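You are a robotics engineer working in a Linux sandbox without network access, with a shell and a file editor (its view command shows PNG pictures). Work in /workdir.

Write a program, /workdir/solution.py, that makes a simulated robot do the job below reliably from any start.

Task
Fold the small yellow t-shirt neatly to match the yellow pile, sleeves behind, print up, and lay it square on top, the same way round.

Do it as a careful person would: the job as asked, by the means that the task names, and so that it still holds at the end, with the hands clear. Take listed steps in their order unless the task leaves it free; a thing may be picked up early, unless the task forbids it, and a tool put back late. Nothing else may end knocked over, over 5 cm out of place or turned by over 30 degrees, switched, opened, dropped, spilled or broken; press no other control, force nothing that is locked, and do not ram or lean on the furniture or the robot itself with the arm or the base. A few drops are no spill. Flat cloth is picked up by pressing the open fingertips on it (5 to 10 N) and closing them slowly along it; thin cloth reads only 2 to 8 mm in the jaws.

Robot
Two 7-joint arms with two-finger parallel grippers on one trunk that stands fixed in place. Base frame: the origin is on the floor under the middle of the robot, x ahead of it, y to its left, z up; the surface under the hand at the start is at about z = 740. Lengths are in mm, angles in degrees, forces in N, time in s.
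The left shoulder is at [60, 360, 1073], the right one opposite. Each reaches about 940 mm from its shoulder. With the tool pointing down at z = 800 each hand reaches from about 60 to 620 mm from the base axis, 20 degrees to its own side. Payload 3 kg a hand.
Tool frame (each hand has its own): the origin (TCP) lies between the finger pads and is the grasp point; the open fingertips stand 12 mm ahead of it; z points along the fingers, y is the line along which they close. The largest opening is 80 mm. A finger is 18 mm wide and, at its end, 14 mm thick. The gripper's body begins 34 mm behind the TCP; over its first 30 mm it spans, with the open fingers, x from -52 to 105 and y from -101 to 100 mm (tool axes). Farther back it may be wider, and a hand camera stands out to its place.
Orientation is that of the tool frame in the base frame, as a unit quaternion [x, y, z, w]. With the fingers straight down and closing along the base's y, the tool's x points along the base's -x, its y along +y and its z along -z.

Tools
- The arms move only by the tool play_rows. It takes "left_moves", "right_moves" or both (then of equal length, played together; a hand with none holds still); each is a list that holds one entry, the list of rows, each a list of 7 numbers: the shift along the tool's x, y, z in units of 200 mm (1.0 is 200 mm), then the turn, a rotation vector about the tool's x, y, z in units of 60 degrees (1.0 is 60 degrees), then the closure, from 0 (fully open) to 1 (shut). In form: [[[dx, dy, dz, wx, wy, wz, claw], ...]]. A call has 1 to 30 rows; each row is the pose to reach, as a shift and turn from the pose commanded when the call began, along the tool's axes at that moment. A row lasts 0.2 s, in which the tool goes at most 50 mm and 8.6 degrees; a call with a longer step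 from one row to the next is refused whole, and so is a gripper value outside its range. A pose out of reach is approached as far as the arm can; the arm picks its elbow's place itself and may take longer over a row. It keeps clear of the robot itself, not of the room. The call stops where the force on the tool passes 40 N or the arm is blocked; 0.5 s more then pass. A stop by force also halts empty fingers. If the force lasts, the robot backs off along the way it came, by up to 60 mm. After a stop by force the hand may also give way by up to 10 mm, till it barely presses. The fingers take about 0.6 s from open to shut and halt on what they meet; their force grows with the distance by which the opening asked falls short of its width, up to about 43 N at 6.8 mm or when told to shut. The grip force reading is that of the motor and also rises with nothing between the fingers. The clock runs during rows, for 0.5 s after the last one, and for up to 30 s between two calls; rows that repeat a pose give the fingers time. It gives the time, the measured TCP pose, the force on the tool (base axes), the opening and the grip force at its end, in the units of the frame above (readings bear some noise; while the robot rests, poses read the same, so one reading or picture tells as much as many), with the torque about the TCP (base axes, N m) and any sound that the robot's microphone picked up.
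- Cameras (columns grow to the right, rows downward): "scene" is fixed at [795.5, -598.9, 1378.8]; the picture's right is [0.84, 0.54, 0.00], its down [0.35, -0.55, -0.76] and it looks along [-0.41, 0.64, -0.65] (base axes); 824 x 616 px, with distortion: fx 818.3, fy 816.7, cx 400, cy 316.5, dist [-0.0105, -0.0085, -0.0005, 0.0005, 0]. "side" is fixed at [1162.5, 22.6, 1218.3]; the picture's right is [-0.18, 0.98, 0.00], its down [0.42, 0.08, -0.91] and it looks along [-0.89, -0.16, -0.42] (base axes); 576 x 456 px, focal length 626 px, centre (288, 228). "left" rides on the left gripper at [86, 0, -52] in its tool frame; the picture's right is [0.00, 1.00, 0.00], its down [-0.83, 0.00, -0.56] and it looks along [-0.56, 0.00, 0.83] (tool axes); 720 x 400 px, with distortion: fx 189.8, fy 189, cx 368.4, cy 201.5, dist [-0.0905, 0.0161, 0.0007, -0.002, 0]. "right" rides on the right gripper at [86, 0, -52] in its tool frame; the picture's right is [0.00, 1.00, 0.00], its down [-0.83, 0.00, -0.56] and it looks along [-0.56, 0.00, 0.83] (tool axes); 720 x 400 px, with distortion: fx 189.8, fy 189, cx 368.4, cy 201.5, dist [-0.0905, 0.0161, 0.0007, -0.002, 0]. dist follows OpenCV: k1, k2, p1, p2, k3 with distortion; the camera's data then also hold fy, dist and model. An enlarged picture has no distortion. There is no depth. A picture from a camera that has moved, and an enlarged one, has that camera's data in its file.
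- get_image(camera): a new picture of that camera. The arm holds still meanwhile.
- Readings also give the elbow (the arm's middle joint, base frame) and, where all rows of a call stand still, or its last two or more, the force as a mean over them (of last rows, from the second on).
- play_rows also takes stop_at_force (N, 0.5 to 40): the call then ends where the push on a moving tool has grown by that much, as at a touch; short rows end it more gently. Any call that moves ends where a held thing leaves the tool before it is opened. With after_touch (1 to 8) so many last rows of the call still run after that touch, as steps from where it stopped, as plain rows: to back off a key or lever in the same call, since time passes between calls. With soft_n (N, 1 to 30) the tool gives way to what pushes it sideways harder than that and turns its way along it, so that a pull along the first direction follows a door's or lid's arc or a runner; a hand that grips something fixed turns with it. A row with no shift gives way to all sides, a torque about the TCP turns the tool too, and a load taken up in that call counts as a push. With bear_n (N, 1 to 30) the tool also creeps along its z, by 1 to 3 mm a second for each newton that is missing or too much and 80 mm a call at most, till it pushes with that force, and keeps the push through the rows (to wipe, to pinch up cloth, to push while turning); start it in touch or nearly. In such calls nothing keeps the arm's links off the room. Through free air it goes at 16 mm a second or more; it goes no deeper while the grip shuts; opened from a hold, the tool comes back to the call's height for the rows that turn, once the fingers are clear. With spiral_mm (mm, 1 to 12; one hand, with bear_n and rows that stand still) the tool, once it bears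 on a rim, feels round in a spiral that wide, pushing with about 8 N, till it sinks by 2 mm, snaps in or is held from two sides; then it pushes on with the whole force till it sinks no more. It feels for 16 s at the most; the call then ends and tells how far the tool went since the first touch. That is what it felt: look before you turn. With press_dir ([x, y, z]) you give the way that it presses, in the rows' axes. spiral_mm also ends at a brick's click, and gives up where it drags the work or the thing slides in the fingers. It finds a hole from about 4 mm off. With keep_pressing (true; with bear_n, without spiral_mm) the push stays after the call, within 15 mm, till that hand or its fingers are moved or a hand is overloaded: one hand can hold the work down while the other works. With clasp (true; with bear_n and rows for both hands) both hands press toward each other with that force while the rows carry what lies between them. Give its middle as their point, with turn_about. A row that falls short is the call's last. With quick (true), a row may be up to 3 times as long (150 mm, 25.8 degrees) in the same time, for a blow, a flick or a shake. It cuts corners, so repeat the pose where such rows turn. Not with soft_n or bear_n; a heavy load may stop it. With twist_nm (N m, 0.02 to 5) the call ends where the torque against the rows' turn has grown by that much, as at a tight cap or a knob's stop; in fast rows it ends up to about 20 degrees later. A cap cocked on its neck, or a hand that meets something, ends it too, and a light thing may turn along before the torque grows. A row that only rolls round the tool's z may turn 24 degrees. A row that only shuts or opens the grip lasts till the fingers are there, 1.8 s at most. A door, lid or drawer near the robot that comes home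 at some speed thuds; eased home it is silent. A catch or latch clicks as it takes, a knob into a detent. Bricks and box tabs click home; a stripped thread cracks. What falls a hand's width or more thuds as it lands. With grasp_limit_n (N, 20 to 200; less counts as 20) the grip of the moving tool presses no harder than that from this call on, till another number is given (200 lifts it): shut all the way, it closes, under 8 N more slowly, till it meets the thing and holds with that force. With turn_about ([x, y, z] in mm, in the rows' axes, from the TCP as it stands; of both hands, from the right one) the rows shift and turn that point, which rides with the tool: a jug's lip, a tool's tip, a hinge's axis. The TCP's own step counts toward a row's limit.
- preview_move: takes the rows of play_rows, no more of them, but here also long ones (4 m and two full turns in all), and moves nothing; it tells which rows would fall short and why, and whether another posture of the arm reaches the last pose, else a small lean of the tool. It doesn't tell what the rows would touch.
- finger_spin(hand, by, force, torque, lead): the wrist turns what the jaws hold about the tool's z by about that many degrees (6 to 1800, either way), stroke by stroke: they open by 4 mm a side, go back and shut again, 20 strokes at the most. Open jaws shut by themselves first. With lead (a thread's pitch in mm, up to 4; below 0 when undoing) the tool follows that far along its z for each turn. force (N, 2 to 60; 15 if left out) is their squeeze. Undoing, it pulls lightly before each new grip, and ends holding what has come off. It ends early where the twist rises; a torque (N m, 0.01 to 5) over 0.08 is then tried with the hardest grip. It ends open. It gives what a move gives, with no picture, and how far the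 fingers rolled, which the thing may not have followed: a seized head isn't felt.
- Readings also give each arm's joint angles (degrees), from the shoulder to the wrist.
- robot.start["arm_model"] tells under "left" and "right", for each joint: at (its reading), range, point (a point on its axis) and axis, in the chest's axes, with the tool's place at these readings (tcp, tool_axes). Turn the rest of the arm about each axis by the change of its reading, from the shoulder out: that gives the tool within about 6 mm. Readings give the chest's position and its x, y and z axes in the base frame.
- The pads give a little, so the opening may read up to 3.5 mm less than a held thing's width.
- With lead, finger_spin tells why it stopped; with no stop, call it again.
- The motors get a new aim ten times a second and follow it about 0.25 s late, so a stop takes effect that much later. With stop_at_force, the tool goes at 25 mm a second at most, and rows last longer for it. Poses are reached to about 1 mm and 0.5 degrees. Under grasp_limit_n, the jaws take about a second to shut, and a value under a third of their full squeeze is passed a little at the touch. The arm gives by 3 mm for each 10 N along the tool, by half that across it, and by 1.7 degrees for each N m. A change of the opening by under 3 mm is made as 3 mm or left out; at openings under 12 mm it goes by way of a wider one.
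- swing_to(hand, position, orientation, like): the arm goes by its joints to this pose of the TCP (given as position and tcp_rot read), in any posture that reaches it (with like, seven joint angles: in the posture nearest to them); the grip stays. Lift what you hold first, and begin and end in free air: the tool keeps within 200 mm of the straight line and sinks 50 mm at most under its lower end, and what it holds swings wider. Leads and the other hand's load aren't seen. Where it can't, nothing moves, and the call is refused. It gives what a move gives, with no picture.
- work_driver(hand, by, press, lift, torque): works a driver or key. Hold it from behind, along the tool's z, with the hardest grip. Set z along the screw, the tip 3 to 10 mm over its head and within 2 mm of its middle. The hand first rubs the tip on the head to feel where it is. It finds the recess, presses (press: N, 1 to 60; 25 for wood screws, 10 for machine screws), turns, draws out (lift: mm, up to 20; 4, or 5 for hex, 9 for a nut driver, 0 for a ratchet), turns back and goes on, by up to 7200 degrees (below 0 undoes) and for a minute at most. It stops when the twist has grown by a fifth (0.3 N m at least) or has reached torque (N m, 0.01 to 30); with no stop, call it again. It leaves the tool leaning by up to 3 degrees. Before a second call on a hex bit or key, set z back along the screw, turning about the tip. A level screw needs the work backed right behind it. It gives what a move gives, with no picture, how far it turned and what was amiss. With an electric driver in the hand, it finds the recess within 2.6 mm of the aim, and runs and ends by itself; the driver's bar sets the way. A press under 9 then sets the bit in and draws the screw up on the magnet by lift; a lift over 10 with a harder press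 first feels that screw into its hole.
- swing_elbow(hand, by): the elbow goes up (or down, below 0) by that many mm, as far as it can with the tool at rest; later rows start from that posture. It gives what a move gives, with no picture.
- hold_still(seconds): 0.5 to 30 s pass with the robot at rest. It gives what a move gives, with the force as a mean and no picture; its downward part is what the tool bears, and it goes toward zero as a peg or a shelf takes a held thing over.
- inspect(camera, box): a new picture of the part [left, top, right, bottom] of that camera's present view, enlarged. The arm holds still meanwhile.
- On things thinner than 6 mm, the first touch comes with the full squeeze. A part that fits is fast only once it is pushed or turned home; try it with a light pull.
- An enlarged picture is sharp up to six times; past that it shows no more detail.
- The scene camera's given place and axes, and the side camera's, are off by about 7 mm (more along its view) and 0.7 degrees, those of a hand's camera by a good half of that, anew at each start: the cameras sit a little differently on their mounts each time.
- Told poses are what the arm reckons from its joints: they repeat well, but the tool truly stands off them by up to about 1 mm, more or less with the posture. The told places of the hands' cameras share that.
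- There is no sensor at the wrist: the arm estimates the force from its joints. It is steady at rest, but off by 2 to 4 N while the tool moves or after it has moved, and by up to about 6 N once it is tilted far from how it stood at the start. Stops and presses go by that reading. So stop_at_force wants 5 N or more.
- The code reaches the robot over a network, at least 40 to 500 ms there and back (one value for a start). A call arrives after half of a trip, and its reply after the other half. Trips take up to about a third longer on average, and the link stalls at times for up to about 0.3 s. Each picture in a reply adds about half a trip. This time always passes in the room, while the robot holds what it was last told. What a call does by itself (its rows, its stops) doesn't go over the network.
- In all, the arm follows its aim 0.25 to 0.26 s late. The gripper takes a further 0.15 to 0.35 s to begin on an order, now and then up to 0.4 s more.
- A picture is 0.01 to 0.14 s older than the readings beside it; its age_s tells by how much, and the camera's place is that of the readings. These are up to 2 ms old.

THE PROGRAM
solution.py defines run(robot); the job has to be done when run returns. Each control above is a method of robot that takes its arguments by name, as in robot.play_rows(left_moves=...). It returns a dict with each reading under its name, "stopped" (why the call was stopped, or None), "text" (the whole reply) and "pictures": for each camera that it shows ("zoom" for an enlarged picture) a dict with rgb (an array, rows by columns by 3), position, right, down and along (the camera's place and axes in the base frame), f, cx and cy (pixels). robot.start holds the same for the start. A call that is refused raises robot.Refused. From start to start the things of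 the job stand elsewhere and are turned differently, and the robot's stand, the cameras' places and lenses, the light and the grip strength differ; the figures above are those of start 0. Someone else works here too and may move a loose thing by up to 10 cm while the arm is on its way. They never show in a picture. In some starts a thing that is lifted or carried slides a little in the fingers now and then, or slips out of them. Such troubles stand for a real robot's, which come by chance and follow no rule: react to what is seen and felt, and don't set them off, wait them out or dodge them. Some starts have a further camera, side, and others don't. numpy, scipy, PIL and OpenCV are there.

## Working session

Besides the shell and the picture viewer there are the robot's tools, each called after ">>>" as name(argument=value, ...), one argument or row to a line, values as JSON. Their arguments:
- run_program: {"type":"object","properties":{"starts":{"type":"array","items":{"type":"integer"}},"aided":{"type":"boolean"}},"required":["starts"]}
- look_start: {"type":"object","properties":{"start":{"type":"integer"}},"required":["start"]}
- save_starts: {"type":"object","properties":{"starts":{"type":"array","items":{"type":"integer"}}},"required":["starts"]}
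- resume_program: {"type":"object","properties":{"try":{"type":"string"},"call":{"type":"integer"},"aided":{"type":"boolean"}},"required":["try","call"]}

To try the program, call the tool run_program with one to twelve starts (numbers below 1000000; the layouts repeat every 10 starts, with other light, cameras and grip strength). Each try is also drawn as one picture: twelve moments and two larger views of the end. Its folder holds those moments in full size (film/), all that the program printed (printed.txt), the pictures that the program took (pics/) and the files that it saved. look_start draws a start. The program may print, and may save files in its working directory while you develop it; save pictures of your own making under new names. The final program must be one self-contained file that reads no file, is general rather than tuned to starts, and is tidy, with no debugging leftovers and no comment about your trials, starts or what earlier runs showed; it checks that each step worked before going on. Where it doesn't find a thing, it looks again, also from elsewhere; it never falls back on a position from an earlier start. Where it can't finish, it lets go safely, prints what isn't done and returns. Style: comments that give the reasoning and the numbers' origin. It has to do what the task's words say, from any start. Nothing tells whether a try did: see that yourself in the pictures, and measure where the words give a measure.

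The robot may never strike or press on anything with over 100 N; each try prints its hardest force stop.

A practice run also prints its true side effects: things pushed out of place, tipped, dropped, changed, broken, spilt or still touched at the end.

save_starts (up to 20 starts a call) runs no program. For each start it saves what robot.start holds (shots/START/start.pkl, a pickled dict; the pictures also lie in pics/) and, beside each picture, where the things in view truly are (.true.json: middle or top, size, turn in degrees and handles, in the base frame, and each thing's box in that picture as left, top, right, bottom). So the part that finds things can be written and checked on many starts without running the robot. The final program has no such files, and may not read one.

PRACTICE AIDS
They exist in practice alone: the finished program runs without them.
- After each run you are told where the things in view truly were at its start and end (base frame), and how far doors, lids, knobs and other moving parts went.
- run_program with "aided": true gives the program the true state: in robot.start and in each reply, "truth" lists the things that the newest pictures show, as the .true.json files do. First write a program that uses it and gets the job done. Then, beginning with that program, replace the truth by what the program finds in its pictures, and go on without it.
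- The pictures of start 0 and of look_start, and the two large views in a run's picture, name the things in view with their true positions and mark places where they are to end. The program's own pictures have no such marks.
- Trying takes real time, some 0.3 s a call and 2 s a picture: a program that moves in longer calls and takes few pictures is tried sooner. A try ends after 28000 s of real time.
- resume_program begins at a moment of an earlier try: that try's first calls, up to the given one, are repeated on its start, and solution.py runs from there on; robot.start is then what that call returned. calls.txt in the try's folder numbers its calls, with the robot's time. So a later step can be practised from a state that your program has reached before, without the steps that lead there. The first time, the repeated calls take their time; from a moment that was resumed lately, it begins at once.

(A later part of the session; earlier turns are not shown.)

View /workdir/w/m.png

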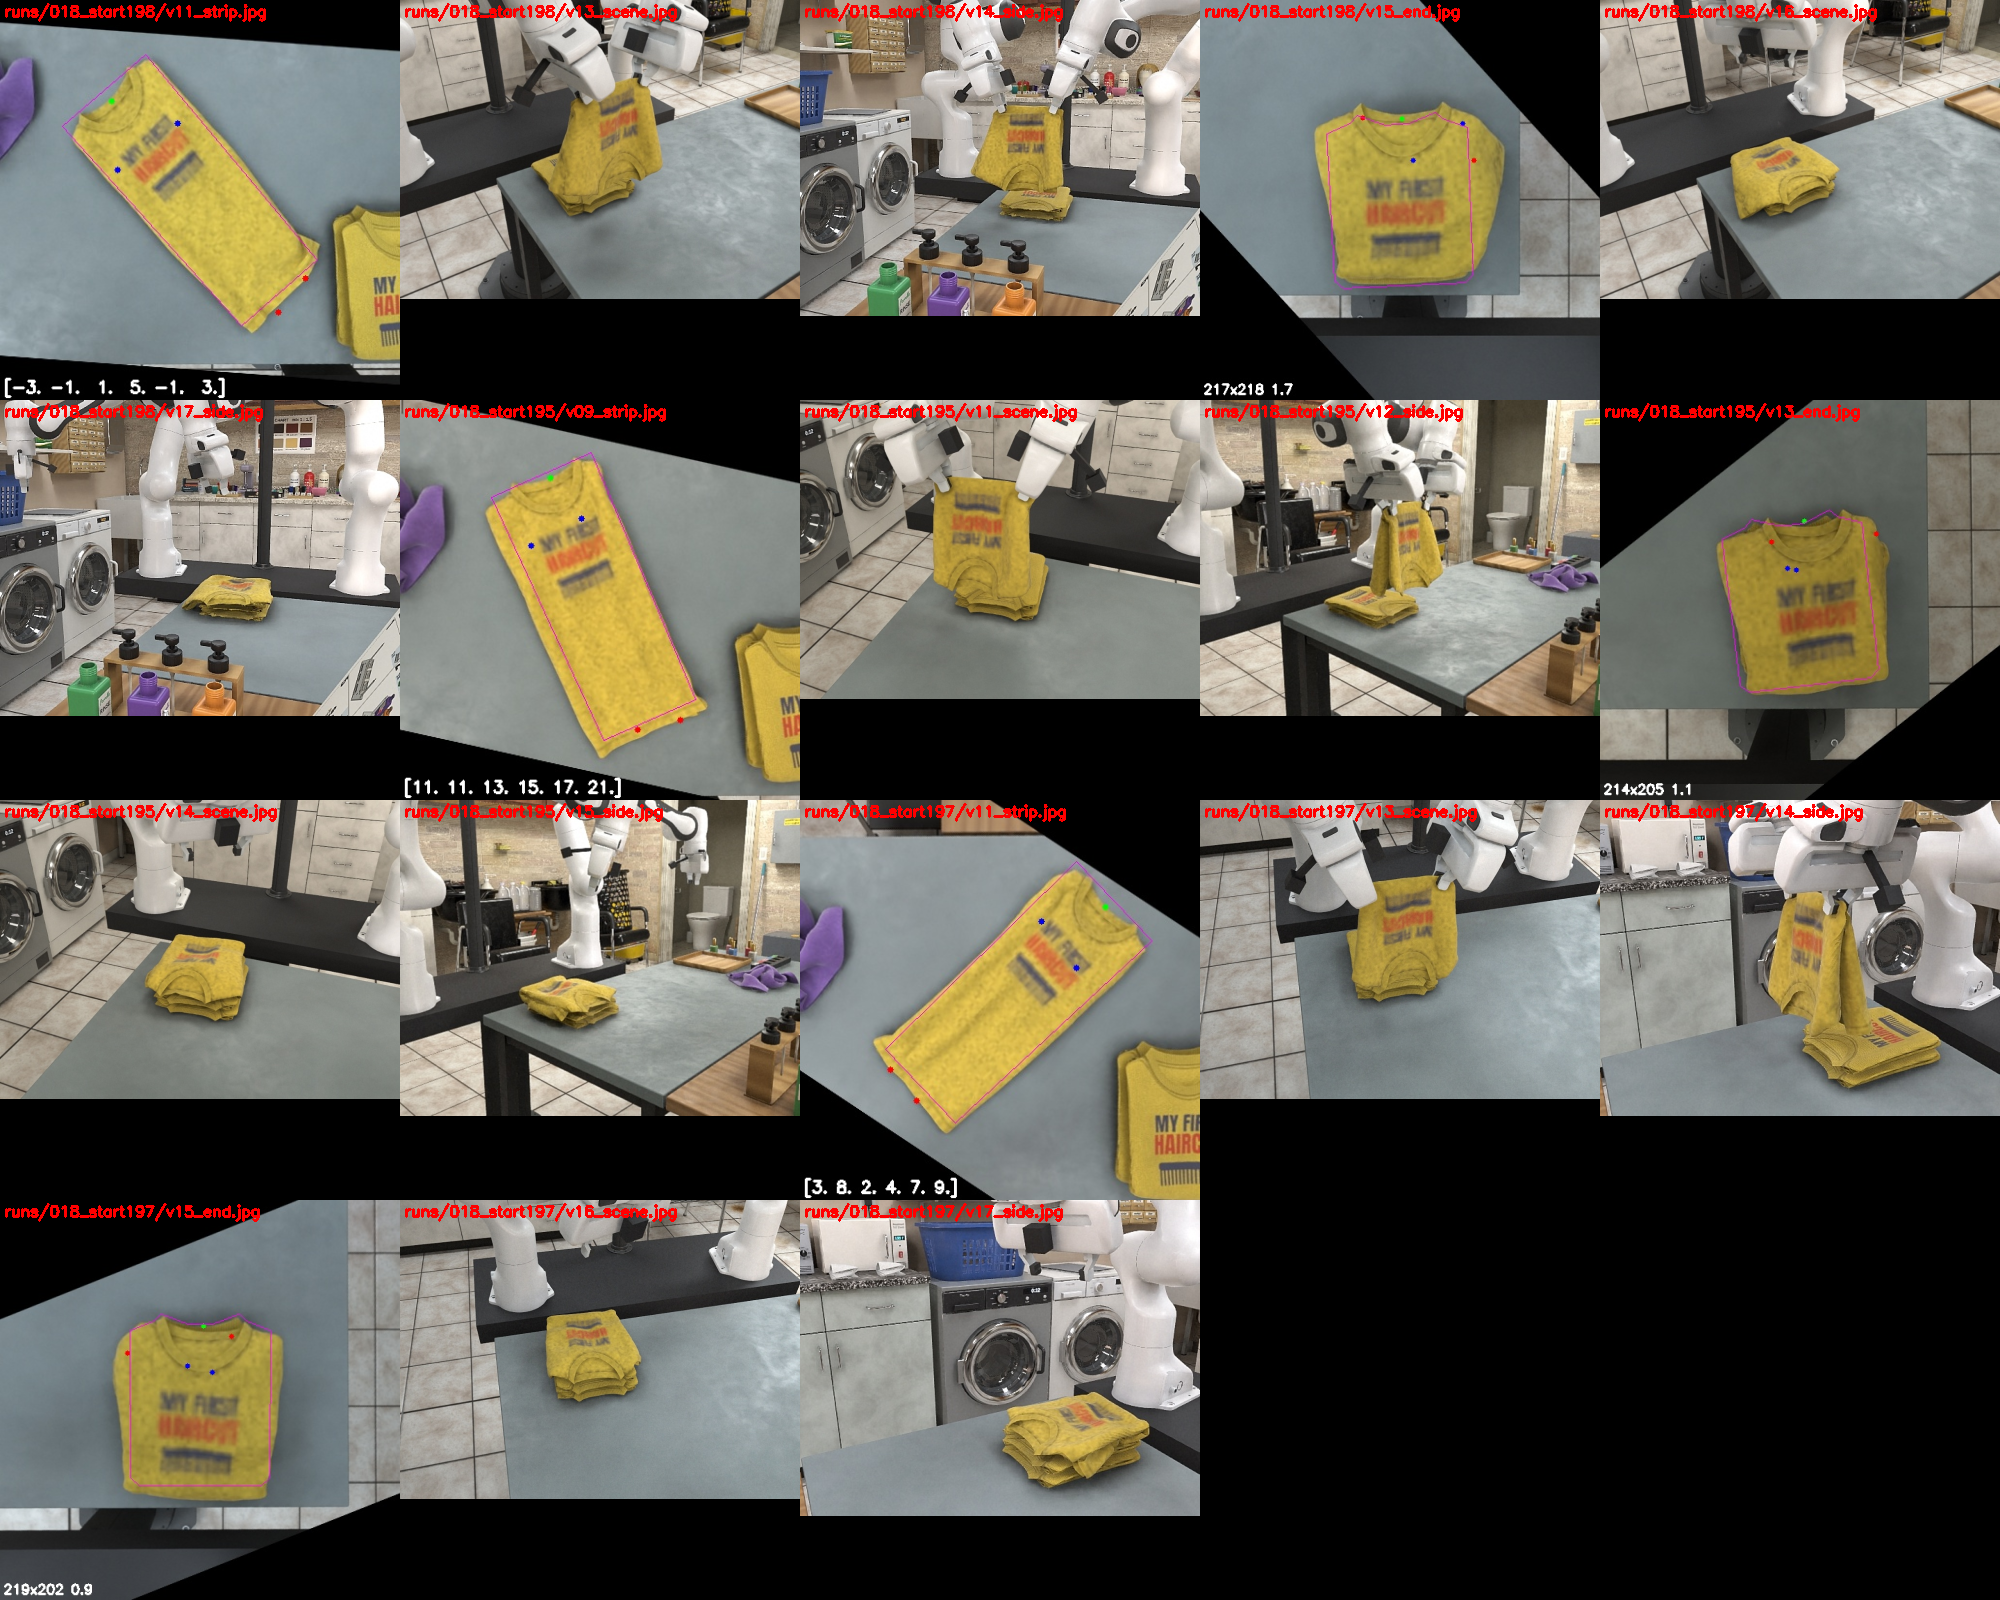

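```bash
cd /workdir; wc -l dev/main.py; sed -n 1,420p dev/main.py
```

```text
1445 dev/main.py
"""Fold the yellow t-shirt like those on the yellow pile and lay it on top of them.

1. Open it out.  What hangs lowest from any grip is a corner, so a few regrasps end with
   two opposite corners in the hands.  Laid down by these, the shirt shows its shoulders or
   its hem.  Hung by the shoulders and then by the hem, it comes to lie flat, print up.
2. Fold the sides.  Pinched at both ends of one lengthwise fold and draped to and fro, it
   becomes a strip with the print up and both sleeves behind.
3. Fold it in half.  Picked up across its middle and trailed onto the pile, the hem half
   ends under the collar half.
Each step ends with a look, and what is seen decides the next one.

Places on the table are complex numbers x + iy, directions are complex numbers of length 1,
and heights count from the table top.  Lengths are in mm, angles in degrees.
"""
from collections import namedtuple
from functools import lru_cache
from itertools import product

import cv2
import numpy as np
from scipy import ndimage
from scipy.optimize import least_squares
from scipy.spatial.transform import Rotation
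import os, re, time  #D
np.set_printoptions(precision=1, suppress=True, linewidth=220)  #D
_LOG = open('log.txt', 'w'); _N = [0]  #D
START = int((re.findall(r'start(\d+)', os.getcwd()) or [0])[-1])  #D
def log(*a): print(*[np.round(v, 2) if isinstance(v, (float, complex)) else v for v in a], file=_LOG, flush=True)  #D
def save(name, rgb): _N[0] += 1; cv2.imwrite('v%02d_%s.jpg' % (_N[0], name), np.ascontiguousarray(rgb[..., ::-1]))  #D

# The robot, from its description.
HANDS = ('left', 'right')
OTHER = {'left': 'right', 'right': 'left'}
SIDE = {'left': 1, 'right': -1}
SHOULDER = {'left': 60 + 360j, 'right': 60 - 360j}
TABLE = 740.0
SHOULDER_HEIGHT = 1073.0 - TABLE
CAMERA_AT = np.array([86.0, 0.0, -52.0])
CAMERA_AXES = np.array([[0, 1, 0], [-0.826, 0, -0.563], [-0.563, 0, 0.826]])
# Distance from shoulder to wrist within which the elbow keeps off the ends of its range.
STRETCH = (225, 707)
# Turn of the hand against the arm's direction that the last joint allows, less 15 degrees.
YAW_RANGE = {'left': (-194, 104), 'right': (-104, 194)}

# The shirt's measures as u + iv: u runs from the back of the neck to the hem, v across.
COLLAR, SHOULDER_SEAM = -13 + 51j, 28 + 135j
SLEEVE_TIP, CUFF_END, ARMPIT, HEM_CORNER = 90 + 245j, 163 + 192j, 150 + 152j, 402 + 150j
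BAND = 122                     # u of the middle of the print's red line
# Where the lengthwise folds lie, at the u where they are held.  The strip spreads by about 20
# on its way to the pile, most at the hem, so it is made that much narrower than the pile.
CREASES = np.array([50 + 85j, 382 + 78j])
# Where the cloth leaves fingers that hold an end: 20 in from its rim, and what the pinch takes up.
GRIPS = {'neck': 57 + 116j, 'hem': HEM_CORNER - 30 - 16j}
WAIST = 208                    # u of the cross fold: the pile's length, less the collar's points
# A folded shirt of the pile, about its middle: its red line, its size and its thickness.
PILE_BAND, PILE_LENGTH, PILE_WIDTH, LAYER = 27, 222, 183, 21

APART = 16                     # lean by which two hands make room for each other's wrists
FEASIBLE = 7                   # a plan that costs more breaks a limit of the arms or the table
TIME_LIMIT = 1500              # s; no new attempt is begun after this
TIME_LIMIT = 400  #D


class Mishap(Exception):
    """A step didn't work out; the shirt is opened out anew."""


class Lost(Mishap):
    """No part of the shirt shows beside the pile."""


# ---------------------------------------------------------------------------- geometry

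def cis(angle):
    return np.exp(1j * np.radians(angle))


def deg(z):
    return np.angle(z, deg=True)


def unit(z):
    return z / (np.abs(z) + 1e-9)


def dot(a, b):
    return (a * np.conj(b)).real


def mirrored(half):
    """The closed outline of which these points are one half."""
    half = np.array(half, complex)
    return np.concatenate([half, np.conj(half[::-1])])


def pair(place):
    return np.array([place, np.conj(place)])


def convex_hull(places):
    return cv2.convexHull(np.float32(np.column_stack([places.real, places.imag])))[:, 0] @ [1, 1j]


def along_outline(corners, step):
    return np.concatenate([np.linspace(a, b, int(abs(b - a) / step) + 1, endpoint=False)
                           for a, b in zip(corners, np.roll(corners, -1))])


def crease_at(u):
    return np.interp(u, CREASES.real, CREASES.imag)


def clipped(points, least=-np.inf, most=np.inf):
    return np.real(points) + 1j * np.clip(np.imag(points), least, most)


FLAT = mirrored([-2 + 15j, -5 + 36j, COLLAR, -5 + 59j, SHOULDER_SEAM, SLEEVE_TIP, CUFF_END, ARMPIT, HEM_CORNER])
FOLDED = mirrored([-95 + 15j, -108 + 49j, -99 + 58j, -87 + 88j, 97 + 87j, 107 + 76j])


class Frame:
    """Axes on the table: an origin and the direction of u; v is to its left, or with sign -1 its right."""

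    def __init__(self, origin, axis, sign=1):
        self.origin, self.axis, self.sign = origin, axis, sign

    def __call__(self, local):
        return self.origin + self.axis * (local if self.sign > 0 else np.conj(local))

    def way(self, local):
        return self(local) - self.origin

    def local(self, place):
        local = (place - self.origin) / self.axis
        return local if self.sign > 0 else np.conj(local)


# ---------------------------------------------------------------------------- the arms

def tool_axes(yaw, lean):
    """Fingers down and turned by yaw, then pointing toward `lean` by its length in degrees.

    They close along i * cis(yaw), and the camera is on the side -cis(yaw).
    """
    tilt = Rotation.from_rotvec([lean.imag, -lean.real, 0], degrees=True)
    return (tilt * Rotation.from_euler('z', yaw, degrees=True)).as_matrix() @ np.diag([-1.0, 1, -1])


def stretch(hand, place, height, lean):
    """Distance from shoulder to wrist; the wrist is 207 behind the TCP and 88 off its axis."""
    tilt = np.radians(np.abs(lean))
    level, up = np.sin(tilt) * unit(lean), -np.cos(tilt)
    away, rise = SHOULDER[hand] - place + 207 * level, SHOULDER_HEIGHT - height + 207 * up
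    axial = dot(away, level) + rise * up
    return np.hypot(axial, np.sqrt(np.abs(away) ** 2 + rise ** 2 - axial ** 2) - 88)


def overstretch(hand, place, height, lean):
    length = stretch(hand, place, height, lean)
    return np.maximum(length - STRETCH[1], STRETCH[0] - length)


def allowed_yaw(hand, place, yaw):
    return np.clip(yaw, *(deg(place - SHOULDER[hand]) + np.array(YAW_RANGE[hand])))


# A way point of two hands that hold the cloth between them; speed is in mm a row.
Stop = namedtuple('Stop', 'places heights lean gap speed', defaults=(0, 0, 25))


def to(place=np.nan, height=np.nan, yaw=np.nan, lean=np.nan, gap=np.nan):
    """A way point of one hand; what is left out stays as it is."""
    return np.array([place, height, yaw, lean, gap], complex)


def balls(hand, place, height, lean, yaw=None):
    """An arm with its elbow up, as balls (place, height, radius) that include a margin.

    The forearm bulges to its left at the wrist.  With a yaw, the gripper's body is added.
    """
    tilt = np.radians(np.abs(lean))
    back, up = -np.sin(tilt) * unit(lean), np.cos(tilt)
    out = unit(place + 207 * back - SHOULDER[hand])
    wrist, level = place + 207 * back - 88 * out, height + 207 * up + 88 * dot(back, out)
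    forearm, rise = 0.75 * (SHOULDER[hand] - wrist), 630 - level
    parts = [(place + 110 * back, height + 110 * up, 66), (place + 237 * back, height + 237 * up, 50),
             (wrist, level, 84), (wrist + 36j * out, level, 84),
             (wrist + 36j * out + 0.3 * forearm, level + 0.3 * rise, 66), (wrist + 0.6 * forearm, level + 0.6 * rise, 60)]
    if yaw is not None:
        parts += [(place + 60 * back + cis(yaw) * side, height + 60 * up, 45) for side in (70j, -70j, -80)]
    return parts


def clearance(left, right):
    """Room between the two arms; each is given by the arguments of `balls`."""
    return np.min([np.hypot(np.abs(a - b), height_a - height_b) - radius_a - radius_b
                   for a, height_a, radius_a in balls('left', *left)
                   for b, height_b, radius_b in balls('right', *right)], axis=0)


def parked(hand):
    """Out of the other arm's way and above all that stands on the table."""
    return to(SHOULDER[hand] + 450 * cis(55 * SIDE[hand]), 330, 55 * SIDE[hand], 0)


def within_reach(hand, place):
    return SHOULDER[hand] + unit(place - SHOULDER[hand]) * np.clip(abs(place - SHOULDER[hand]), 380, 820)


def viewing(hand, target, height):
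    """The pose that has the camera over the target, or as near to that as the arm gets."""
    distance, outward = abs(target - SHOULDER[hand]), unit(target - SHOULDER[hand])
    radius = np.clip(distance, 300, 560)
    # The fingers hide the far rim of the picture, so its middle aims 17 degrees past the
    # target; the camera itself looks 34 degrees ahead of the fingers.
    lean = (np.degrees(np.arctan2(distance - radius, height)) - 17) * outward
    x, y, z = tool_axes(deg(outward), lean) @ CAMERA_AT
    return to(SHOULDER[hand] + radius * outward - complex(x, y), height - z, deg(outward), lean, 80)


class Arms:
    """Plays way points as rows and keeps track of the commanded poses and of what is held."""

    def __init__(self, robot):
        self.robot, self.reading = robot, robot.start
        if 't' not in self.reading: self.reading = robot.hold_still(seconds=.5)  #D
        self.pose, self.axes, self.holding = {}, {}, set()
        for hand in HANDS:
            self.pose[hand] = to(yaw=0, gap=self.reading[hand + '_width'])
            self.pose[hand][2] = deg(complex(*self.reading[hand + '_position'][:2]) - SHOULDER[hand]) + SIDE[hand] * self.reading[hand + '_joint angles'][6]  #D
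            self.take_reading(hand)

    def place(self, hand):
        return self.pose[hand][0]

    def height(self, hand):
        return self.pose[hand][1].real

    def yaw(self, hand):
        return self.pose[hand][2].real

    def has_cloth(self, hand):
        """Shut on nothing the jaws read 0, on one layer 2 mm."""
        return self.reading[hand + '_width'] > 1

    def take_stock(self):
        """After a call that broke off, go by what the jaws read."""
        self.holding = {hand for hand in HANDS if 1 < self.reading[hand + '_width'] < 25}
        for hand in HANDS:
            self.pose[hand][4] = 0 if hand in self.holding else max(40, self.reading[hand + '_width'])

    def take_reading(self, hand):
        x, y, z = self.reading[hand + '_position']
        axes = Rotation.from_quat(self.reading[hand + '_tcp_rot']).as_matrix()
        lean = unit(complex(*axes[:2, 2])) * np.degrees(np.arccos(min(1, -axes[2, 2])))
        upright = tool_axes(0, lean).T @ axes
        yaw = self.yaw(hand) + deg(complex(upright[0, 0], -upright[1, 0]) / cis(self.yaw(hand)))
        self.pose[hand] = to(complex(x, y), z - TABLE, yaw, lean, self.pose[hand][4])
        self.axes[hand] = axes

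    @staticmethod
    def reachable_axes(hand, pose):
        """The pose's axes, leaning out or in by as much as it takes to reach its place."""
        place, height, yaw, lean = pose[0], pose[1].real, pose[2].real, pose[3]
        far = stretch(hand, place, height, lean) > np.mean(STRETCH)
        leans = lean + (1 if far else -1) * unit(place - SHOULDER[hand]) * np.arange(90)
        # Near the table the hand's body, 105 from its axis, limits the lean.
        leans = leans[np.abs(leans) <= max(abs(lean), min(60, 28 + height / 4))]
        lean = leans[np.argmin(np.maximum(overstretch(hand, place, height, leans), 0))]
        return tool_axes(allowed_yaw(hand, place, yaw), lean)

    def steps(self, ways, speeds):
        """Cut the ways into steps that a row allows (50 mm and 8.6 degrees), both hands abreast."""
        pose, axes, steps = dict(self.pose), dict(self.axes), []
        for k in range(max(map(len, ways.values()))):
            start = dict(pose)
            goal = {hand: np.where(np.isnan(way[k]), pose[hand], way[k]) if k < len(way) else pose[hand]
                    for hand, way in ways.items()}
            change = np.abs([goal[hand] - pose[hand] for hand in ways])
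            if change.max() < 1.2:
                continue
            count = np.ceil(max(np.hypot(change[:, 0], change[:, 1]).max() / speeds[min(k, len(speeds) - 1)],
                                np.hypot(change[:, 2], change[:, 3]).max() / 8, 1))
            for progress in np.arange(1, count + 1) / count:
                aim = {hand: self.between(hand, start[hand], goal[hand], progress) for hand in ways}
                turn = {hand: Rotation.from_matrix(axes[hand].T @ self.reachable_axes(hand, aim[hand]))
                        for hand in ways}
                parts = int(max(max(np.degrees(turn[hand].magnitude()) / 8.4,
                                    np.linalg.norm((aim[hand] - pose[hand])[:2]) / 49.8) for hand in ways)) + 1
                for share in np.arange(1, parts + 1) / parts:
                    steps.append({hand: (pose[hand] + share * (aim[hand] - pose[hand]),
                                         axes[hand] @ Rotation.from_rotvec(share * turn[hand].as_rotvec()).as_matrix())
                                  for hand in ways})
                for hand in ways:
                    pose[hand], axes[hand] = steps[-1][hand]
        return steps

    def between(self, hand, start, goal, progress):
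        """A pose on the straight line; a hand that moves alone bends it round its shoulder."""
        pose = start + progress * (goal - start)
        if len(self.holding) < 2:
            away = np.array([start[0], goal[0], pose[0]]) - SHOULDER[hand]
            pose[0] = SHOULDER[hand] + unit(away[2]) * max(abs(away[2]), min(430, *np.abs(away[:2])))
        return pose

    def would_meet(self, steps):
        """Whether these steps leave the arms no room, and less than they have now."""
        poses = [self.pose]
        for step in steps:
            poses.append({hand: step[hand][0] if hand in step else poses[-1][hand] for hand in HANDS})
        poses = [np.array([pose[hand] for pose in poses]).T for hand in HANDS]
        room = clearance(*[(pose[0], pose[1].real, pose[3], pose[2].real) for pose in poses])
        if room.min() < 25: log('   room', room.min(), room.argmin(), len(room))  #D
        return room.min() < min(0, room[0] - 5)

    def row(self, hand, pose, axes):
        change = pose - self.pose[hand]
        shift = self.axes[hand].T @ [change[0].real, change[0].imag, change[1].real]
        turn = Rotation.from_matrix(self.axes[hand].T @ axes).as_rotvec(degrees=True)
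        return [float(v) for v in (*shift / 200, *turn / 60, np.clip(1 - pose[4].real / 80, 0, 1))]

    def feel_down(self, hand, height):
        """Sink toward a height until the fingers meet something."""
        steps = self.steps({hand: [to(height=height)]}, (6,))
        self.reading = self.robot.play_rows(
            stop_at_force=6, **{hand + '_moves': [[self.row(hand, *step[hand]) for step in steps]]})
        self.take_reading(hand)
        log('  felt', self.height(hand), self.reading['stopped'], self.reading[hand + '_wrist_force'])  #D

    def move(self, speeds=(48,), **ways):
        """Lead each hand through its way points; speeds are in mm a row, one for each leg.

        Hands that would meet on the way go one after the other, if possible in the order given.
        """
        steps = self.steps(ways, speeds)
        if steps and self.would_meet(steps):
            if len(ways) == 2 and len(self.holding) < 2:
                for order in (list(ways), list(ways)[::-1]):
                    if not self.would_meet([step for hand in order for step in self.steps({hand: ways[hand]}, speeds)]):
                        for hand in order:
                            self.move(speeds, **{hand: ways[hand]})
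                        return
            raise Mishap('the arms would meet')
        for first in range(0, len(steps), 30):
            for hand in ways:
                self.raise_elbow(hand)
            chunk = steps[first:first + 30]
            self.reading = self.robot.play_rows(
                **{hand + '_moves': [[self.row(hand, *step[hand]) for step in chunk]] for hand in ways})
            for hand in ways:
                self.pose[hand], self.axes[hand] = chunk[-1][hand]
            log('  t=%.1f (%d rows)' % (self.reading['t'], len(chunk)), *[f"{h[0].upper()} {np.round(self.reading[h + '_position'])} y{self.yaw(h):.0f} w{self.reading[h + '_width']} F{np.round(self.reading[h + '_wrist_force']).astype(int).tolist()} j3 {self.reading[h + '_joint angles'][2]:.0f} e{((complex(*self.reading[h + '_elbow'][:2]) - SHOULDER[h]) / unit(self.place(h) - SHOULDER[h])).imag:.0f}" for h in ways])  #D
            self.settle(ways)

    def settle(self, hands):
        """Check that these hands are where they were sent, and still hold what they held."""
        trouble = self.reading['stopped']
        if self.reading['t'] > TIME_LIMIT + 40: raise SystemExit  #D
        for hand in hands:
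            x, y, z = self.reading[hand + '_position']
            miss = np.hypot(abs(complex(x, y) - self.place(hand)), z - TABLE - self.height(hand))
            if miss > 4: log('   MISS', hand, miss, self.pose[hand])  #D
            if miss > 4 or self.reading['stopped']:
                self.take_reading(hand)
            if miss > 25:
                trouble = trouble or f'the {hand} arm fell short'
            if self.pose[hand][4].real > 10:
                self.holding.discard(hand)
        if trouble: log('   TEXT', [l for l in self.reading['text'].split('\n') if not l.startswith(('left_', 'right_', 'chest', 't:'))])  #D
        for hand in [hand for hand in self.holding if not self.has_cloth(hand)]:
            self.holding.discard(hand)
            trouble = f'the cloth slipped out of the {hand} hand'
        if trouble:
            raise Mishap(trouble)

    def raise_elbow(self, hand):
        """Row by row an elbow wanders sideways, until the arm is in its own way."""
        elbow = complex(*self.reading[hand + '_elbow'][:2]) - SHOULDER[hand]
        wrist = self.place(hand) - 207 * complex(*self.axes[hand][:2, 2]) - SHOULDER[hand]
        if abs(dot(elbow, 1j * unit(wrist))) > 120 and self.height(hand) > 25:
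            self.reading = self.robot.swing_elbow(hand=hand, by=200)
            log('  t=%.1f ELBOW' % self.reading['t'], hand, dot(elbow, 1j * unit(wrist)), dot(complex(*self.reading[hand + '_elbow'][:2]) - SHOULDER[hand], 1j * unit(wrist)), self.reading[hand + '_position'], self.reading['stopped'])  #D

    def approach(self, goals, fresh=False):
        """Ways for empty hands, up and over to poses well above the table, in the order given.

        An arm whose third joint has wound up (or that has far to turn, or is wanted `fresh`) is
        swung there at once, into a plain posture.
        """
        ways = {}
        for hand, goal in goals.items():
            if fresh or abs(self.reading[hand + '_joint angles'][2]) > 42 or abs(goal[2] - self.yaw(hand)) > 125:
                self.move(**ways, **{hand: [self.rise(hand)]})
                ways = {arrived: [to(), to()] for arrived in ways}
                self.swing(hand, np.where(np.isnan(goal), self.pose[hand], goal))
            ways[hand] = [self.rise(hand), goal]
        return ways

    def swing(self, hand, goal):
        place, bearing = goal[0], deg(goal[0] - SHOULDER[hand])
        yaw = allowed_yaw(hand, place, goal[2].real)
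        try:
            self.reading = self.robot.swing_to(
                hand=hand, position=[place.real, place.imag, TABLE + goal[1].real],
                orientation=Rotation.from_matrix(self.reachable_axes(hand, goal)).as_quat().tolist(),
                like=[-SIDE[hand] * bearing, 0, 0, 125, 0, 55, SIDE[hand] * (yaw - bearing)])
        except self.robot.Refused as refusal:
            log('  SWING REFUSED', refusal)  #D
            return
        self.pose[hand][2] = yaw
        self.take_reading(hand)
        log('  t=%.1f swing' % self.reading['t'], hand, self.reading[hand + '_position'], self.reading[hand + '_joint angles'], self.reading['stopped'])  #D
        if self.reading['stopped']:
            raise Mishap(self.reading['stopped'])

    def carry(self, stops, apart=0, loose=0):
        """Move both hands with the cloth between them; they turn with the line that joins them.

        Stops have the left hand first.  `apart` leans the wrists away from each other.  The way
        through the first `loose` stops may bend to give the arms room.
```

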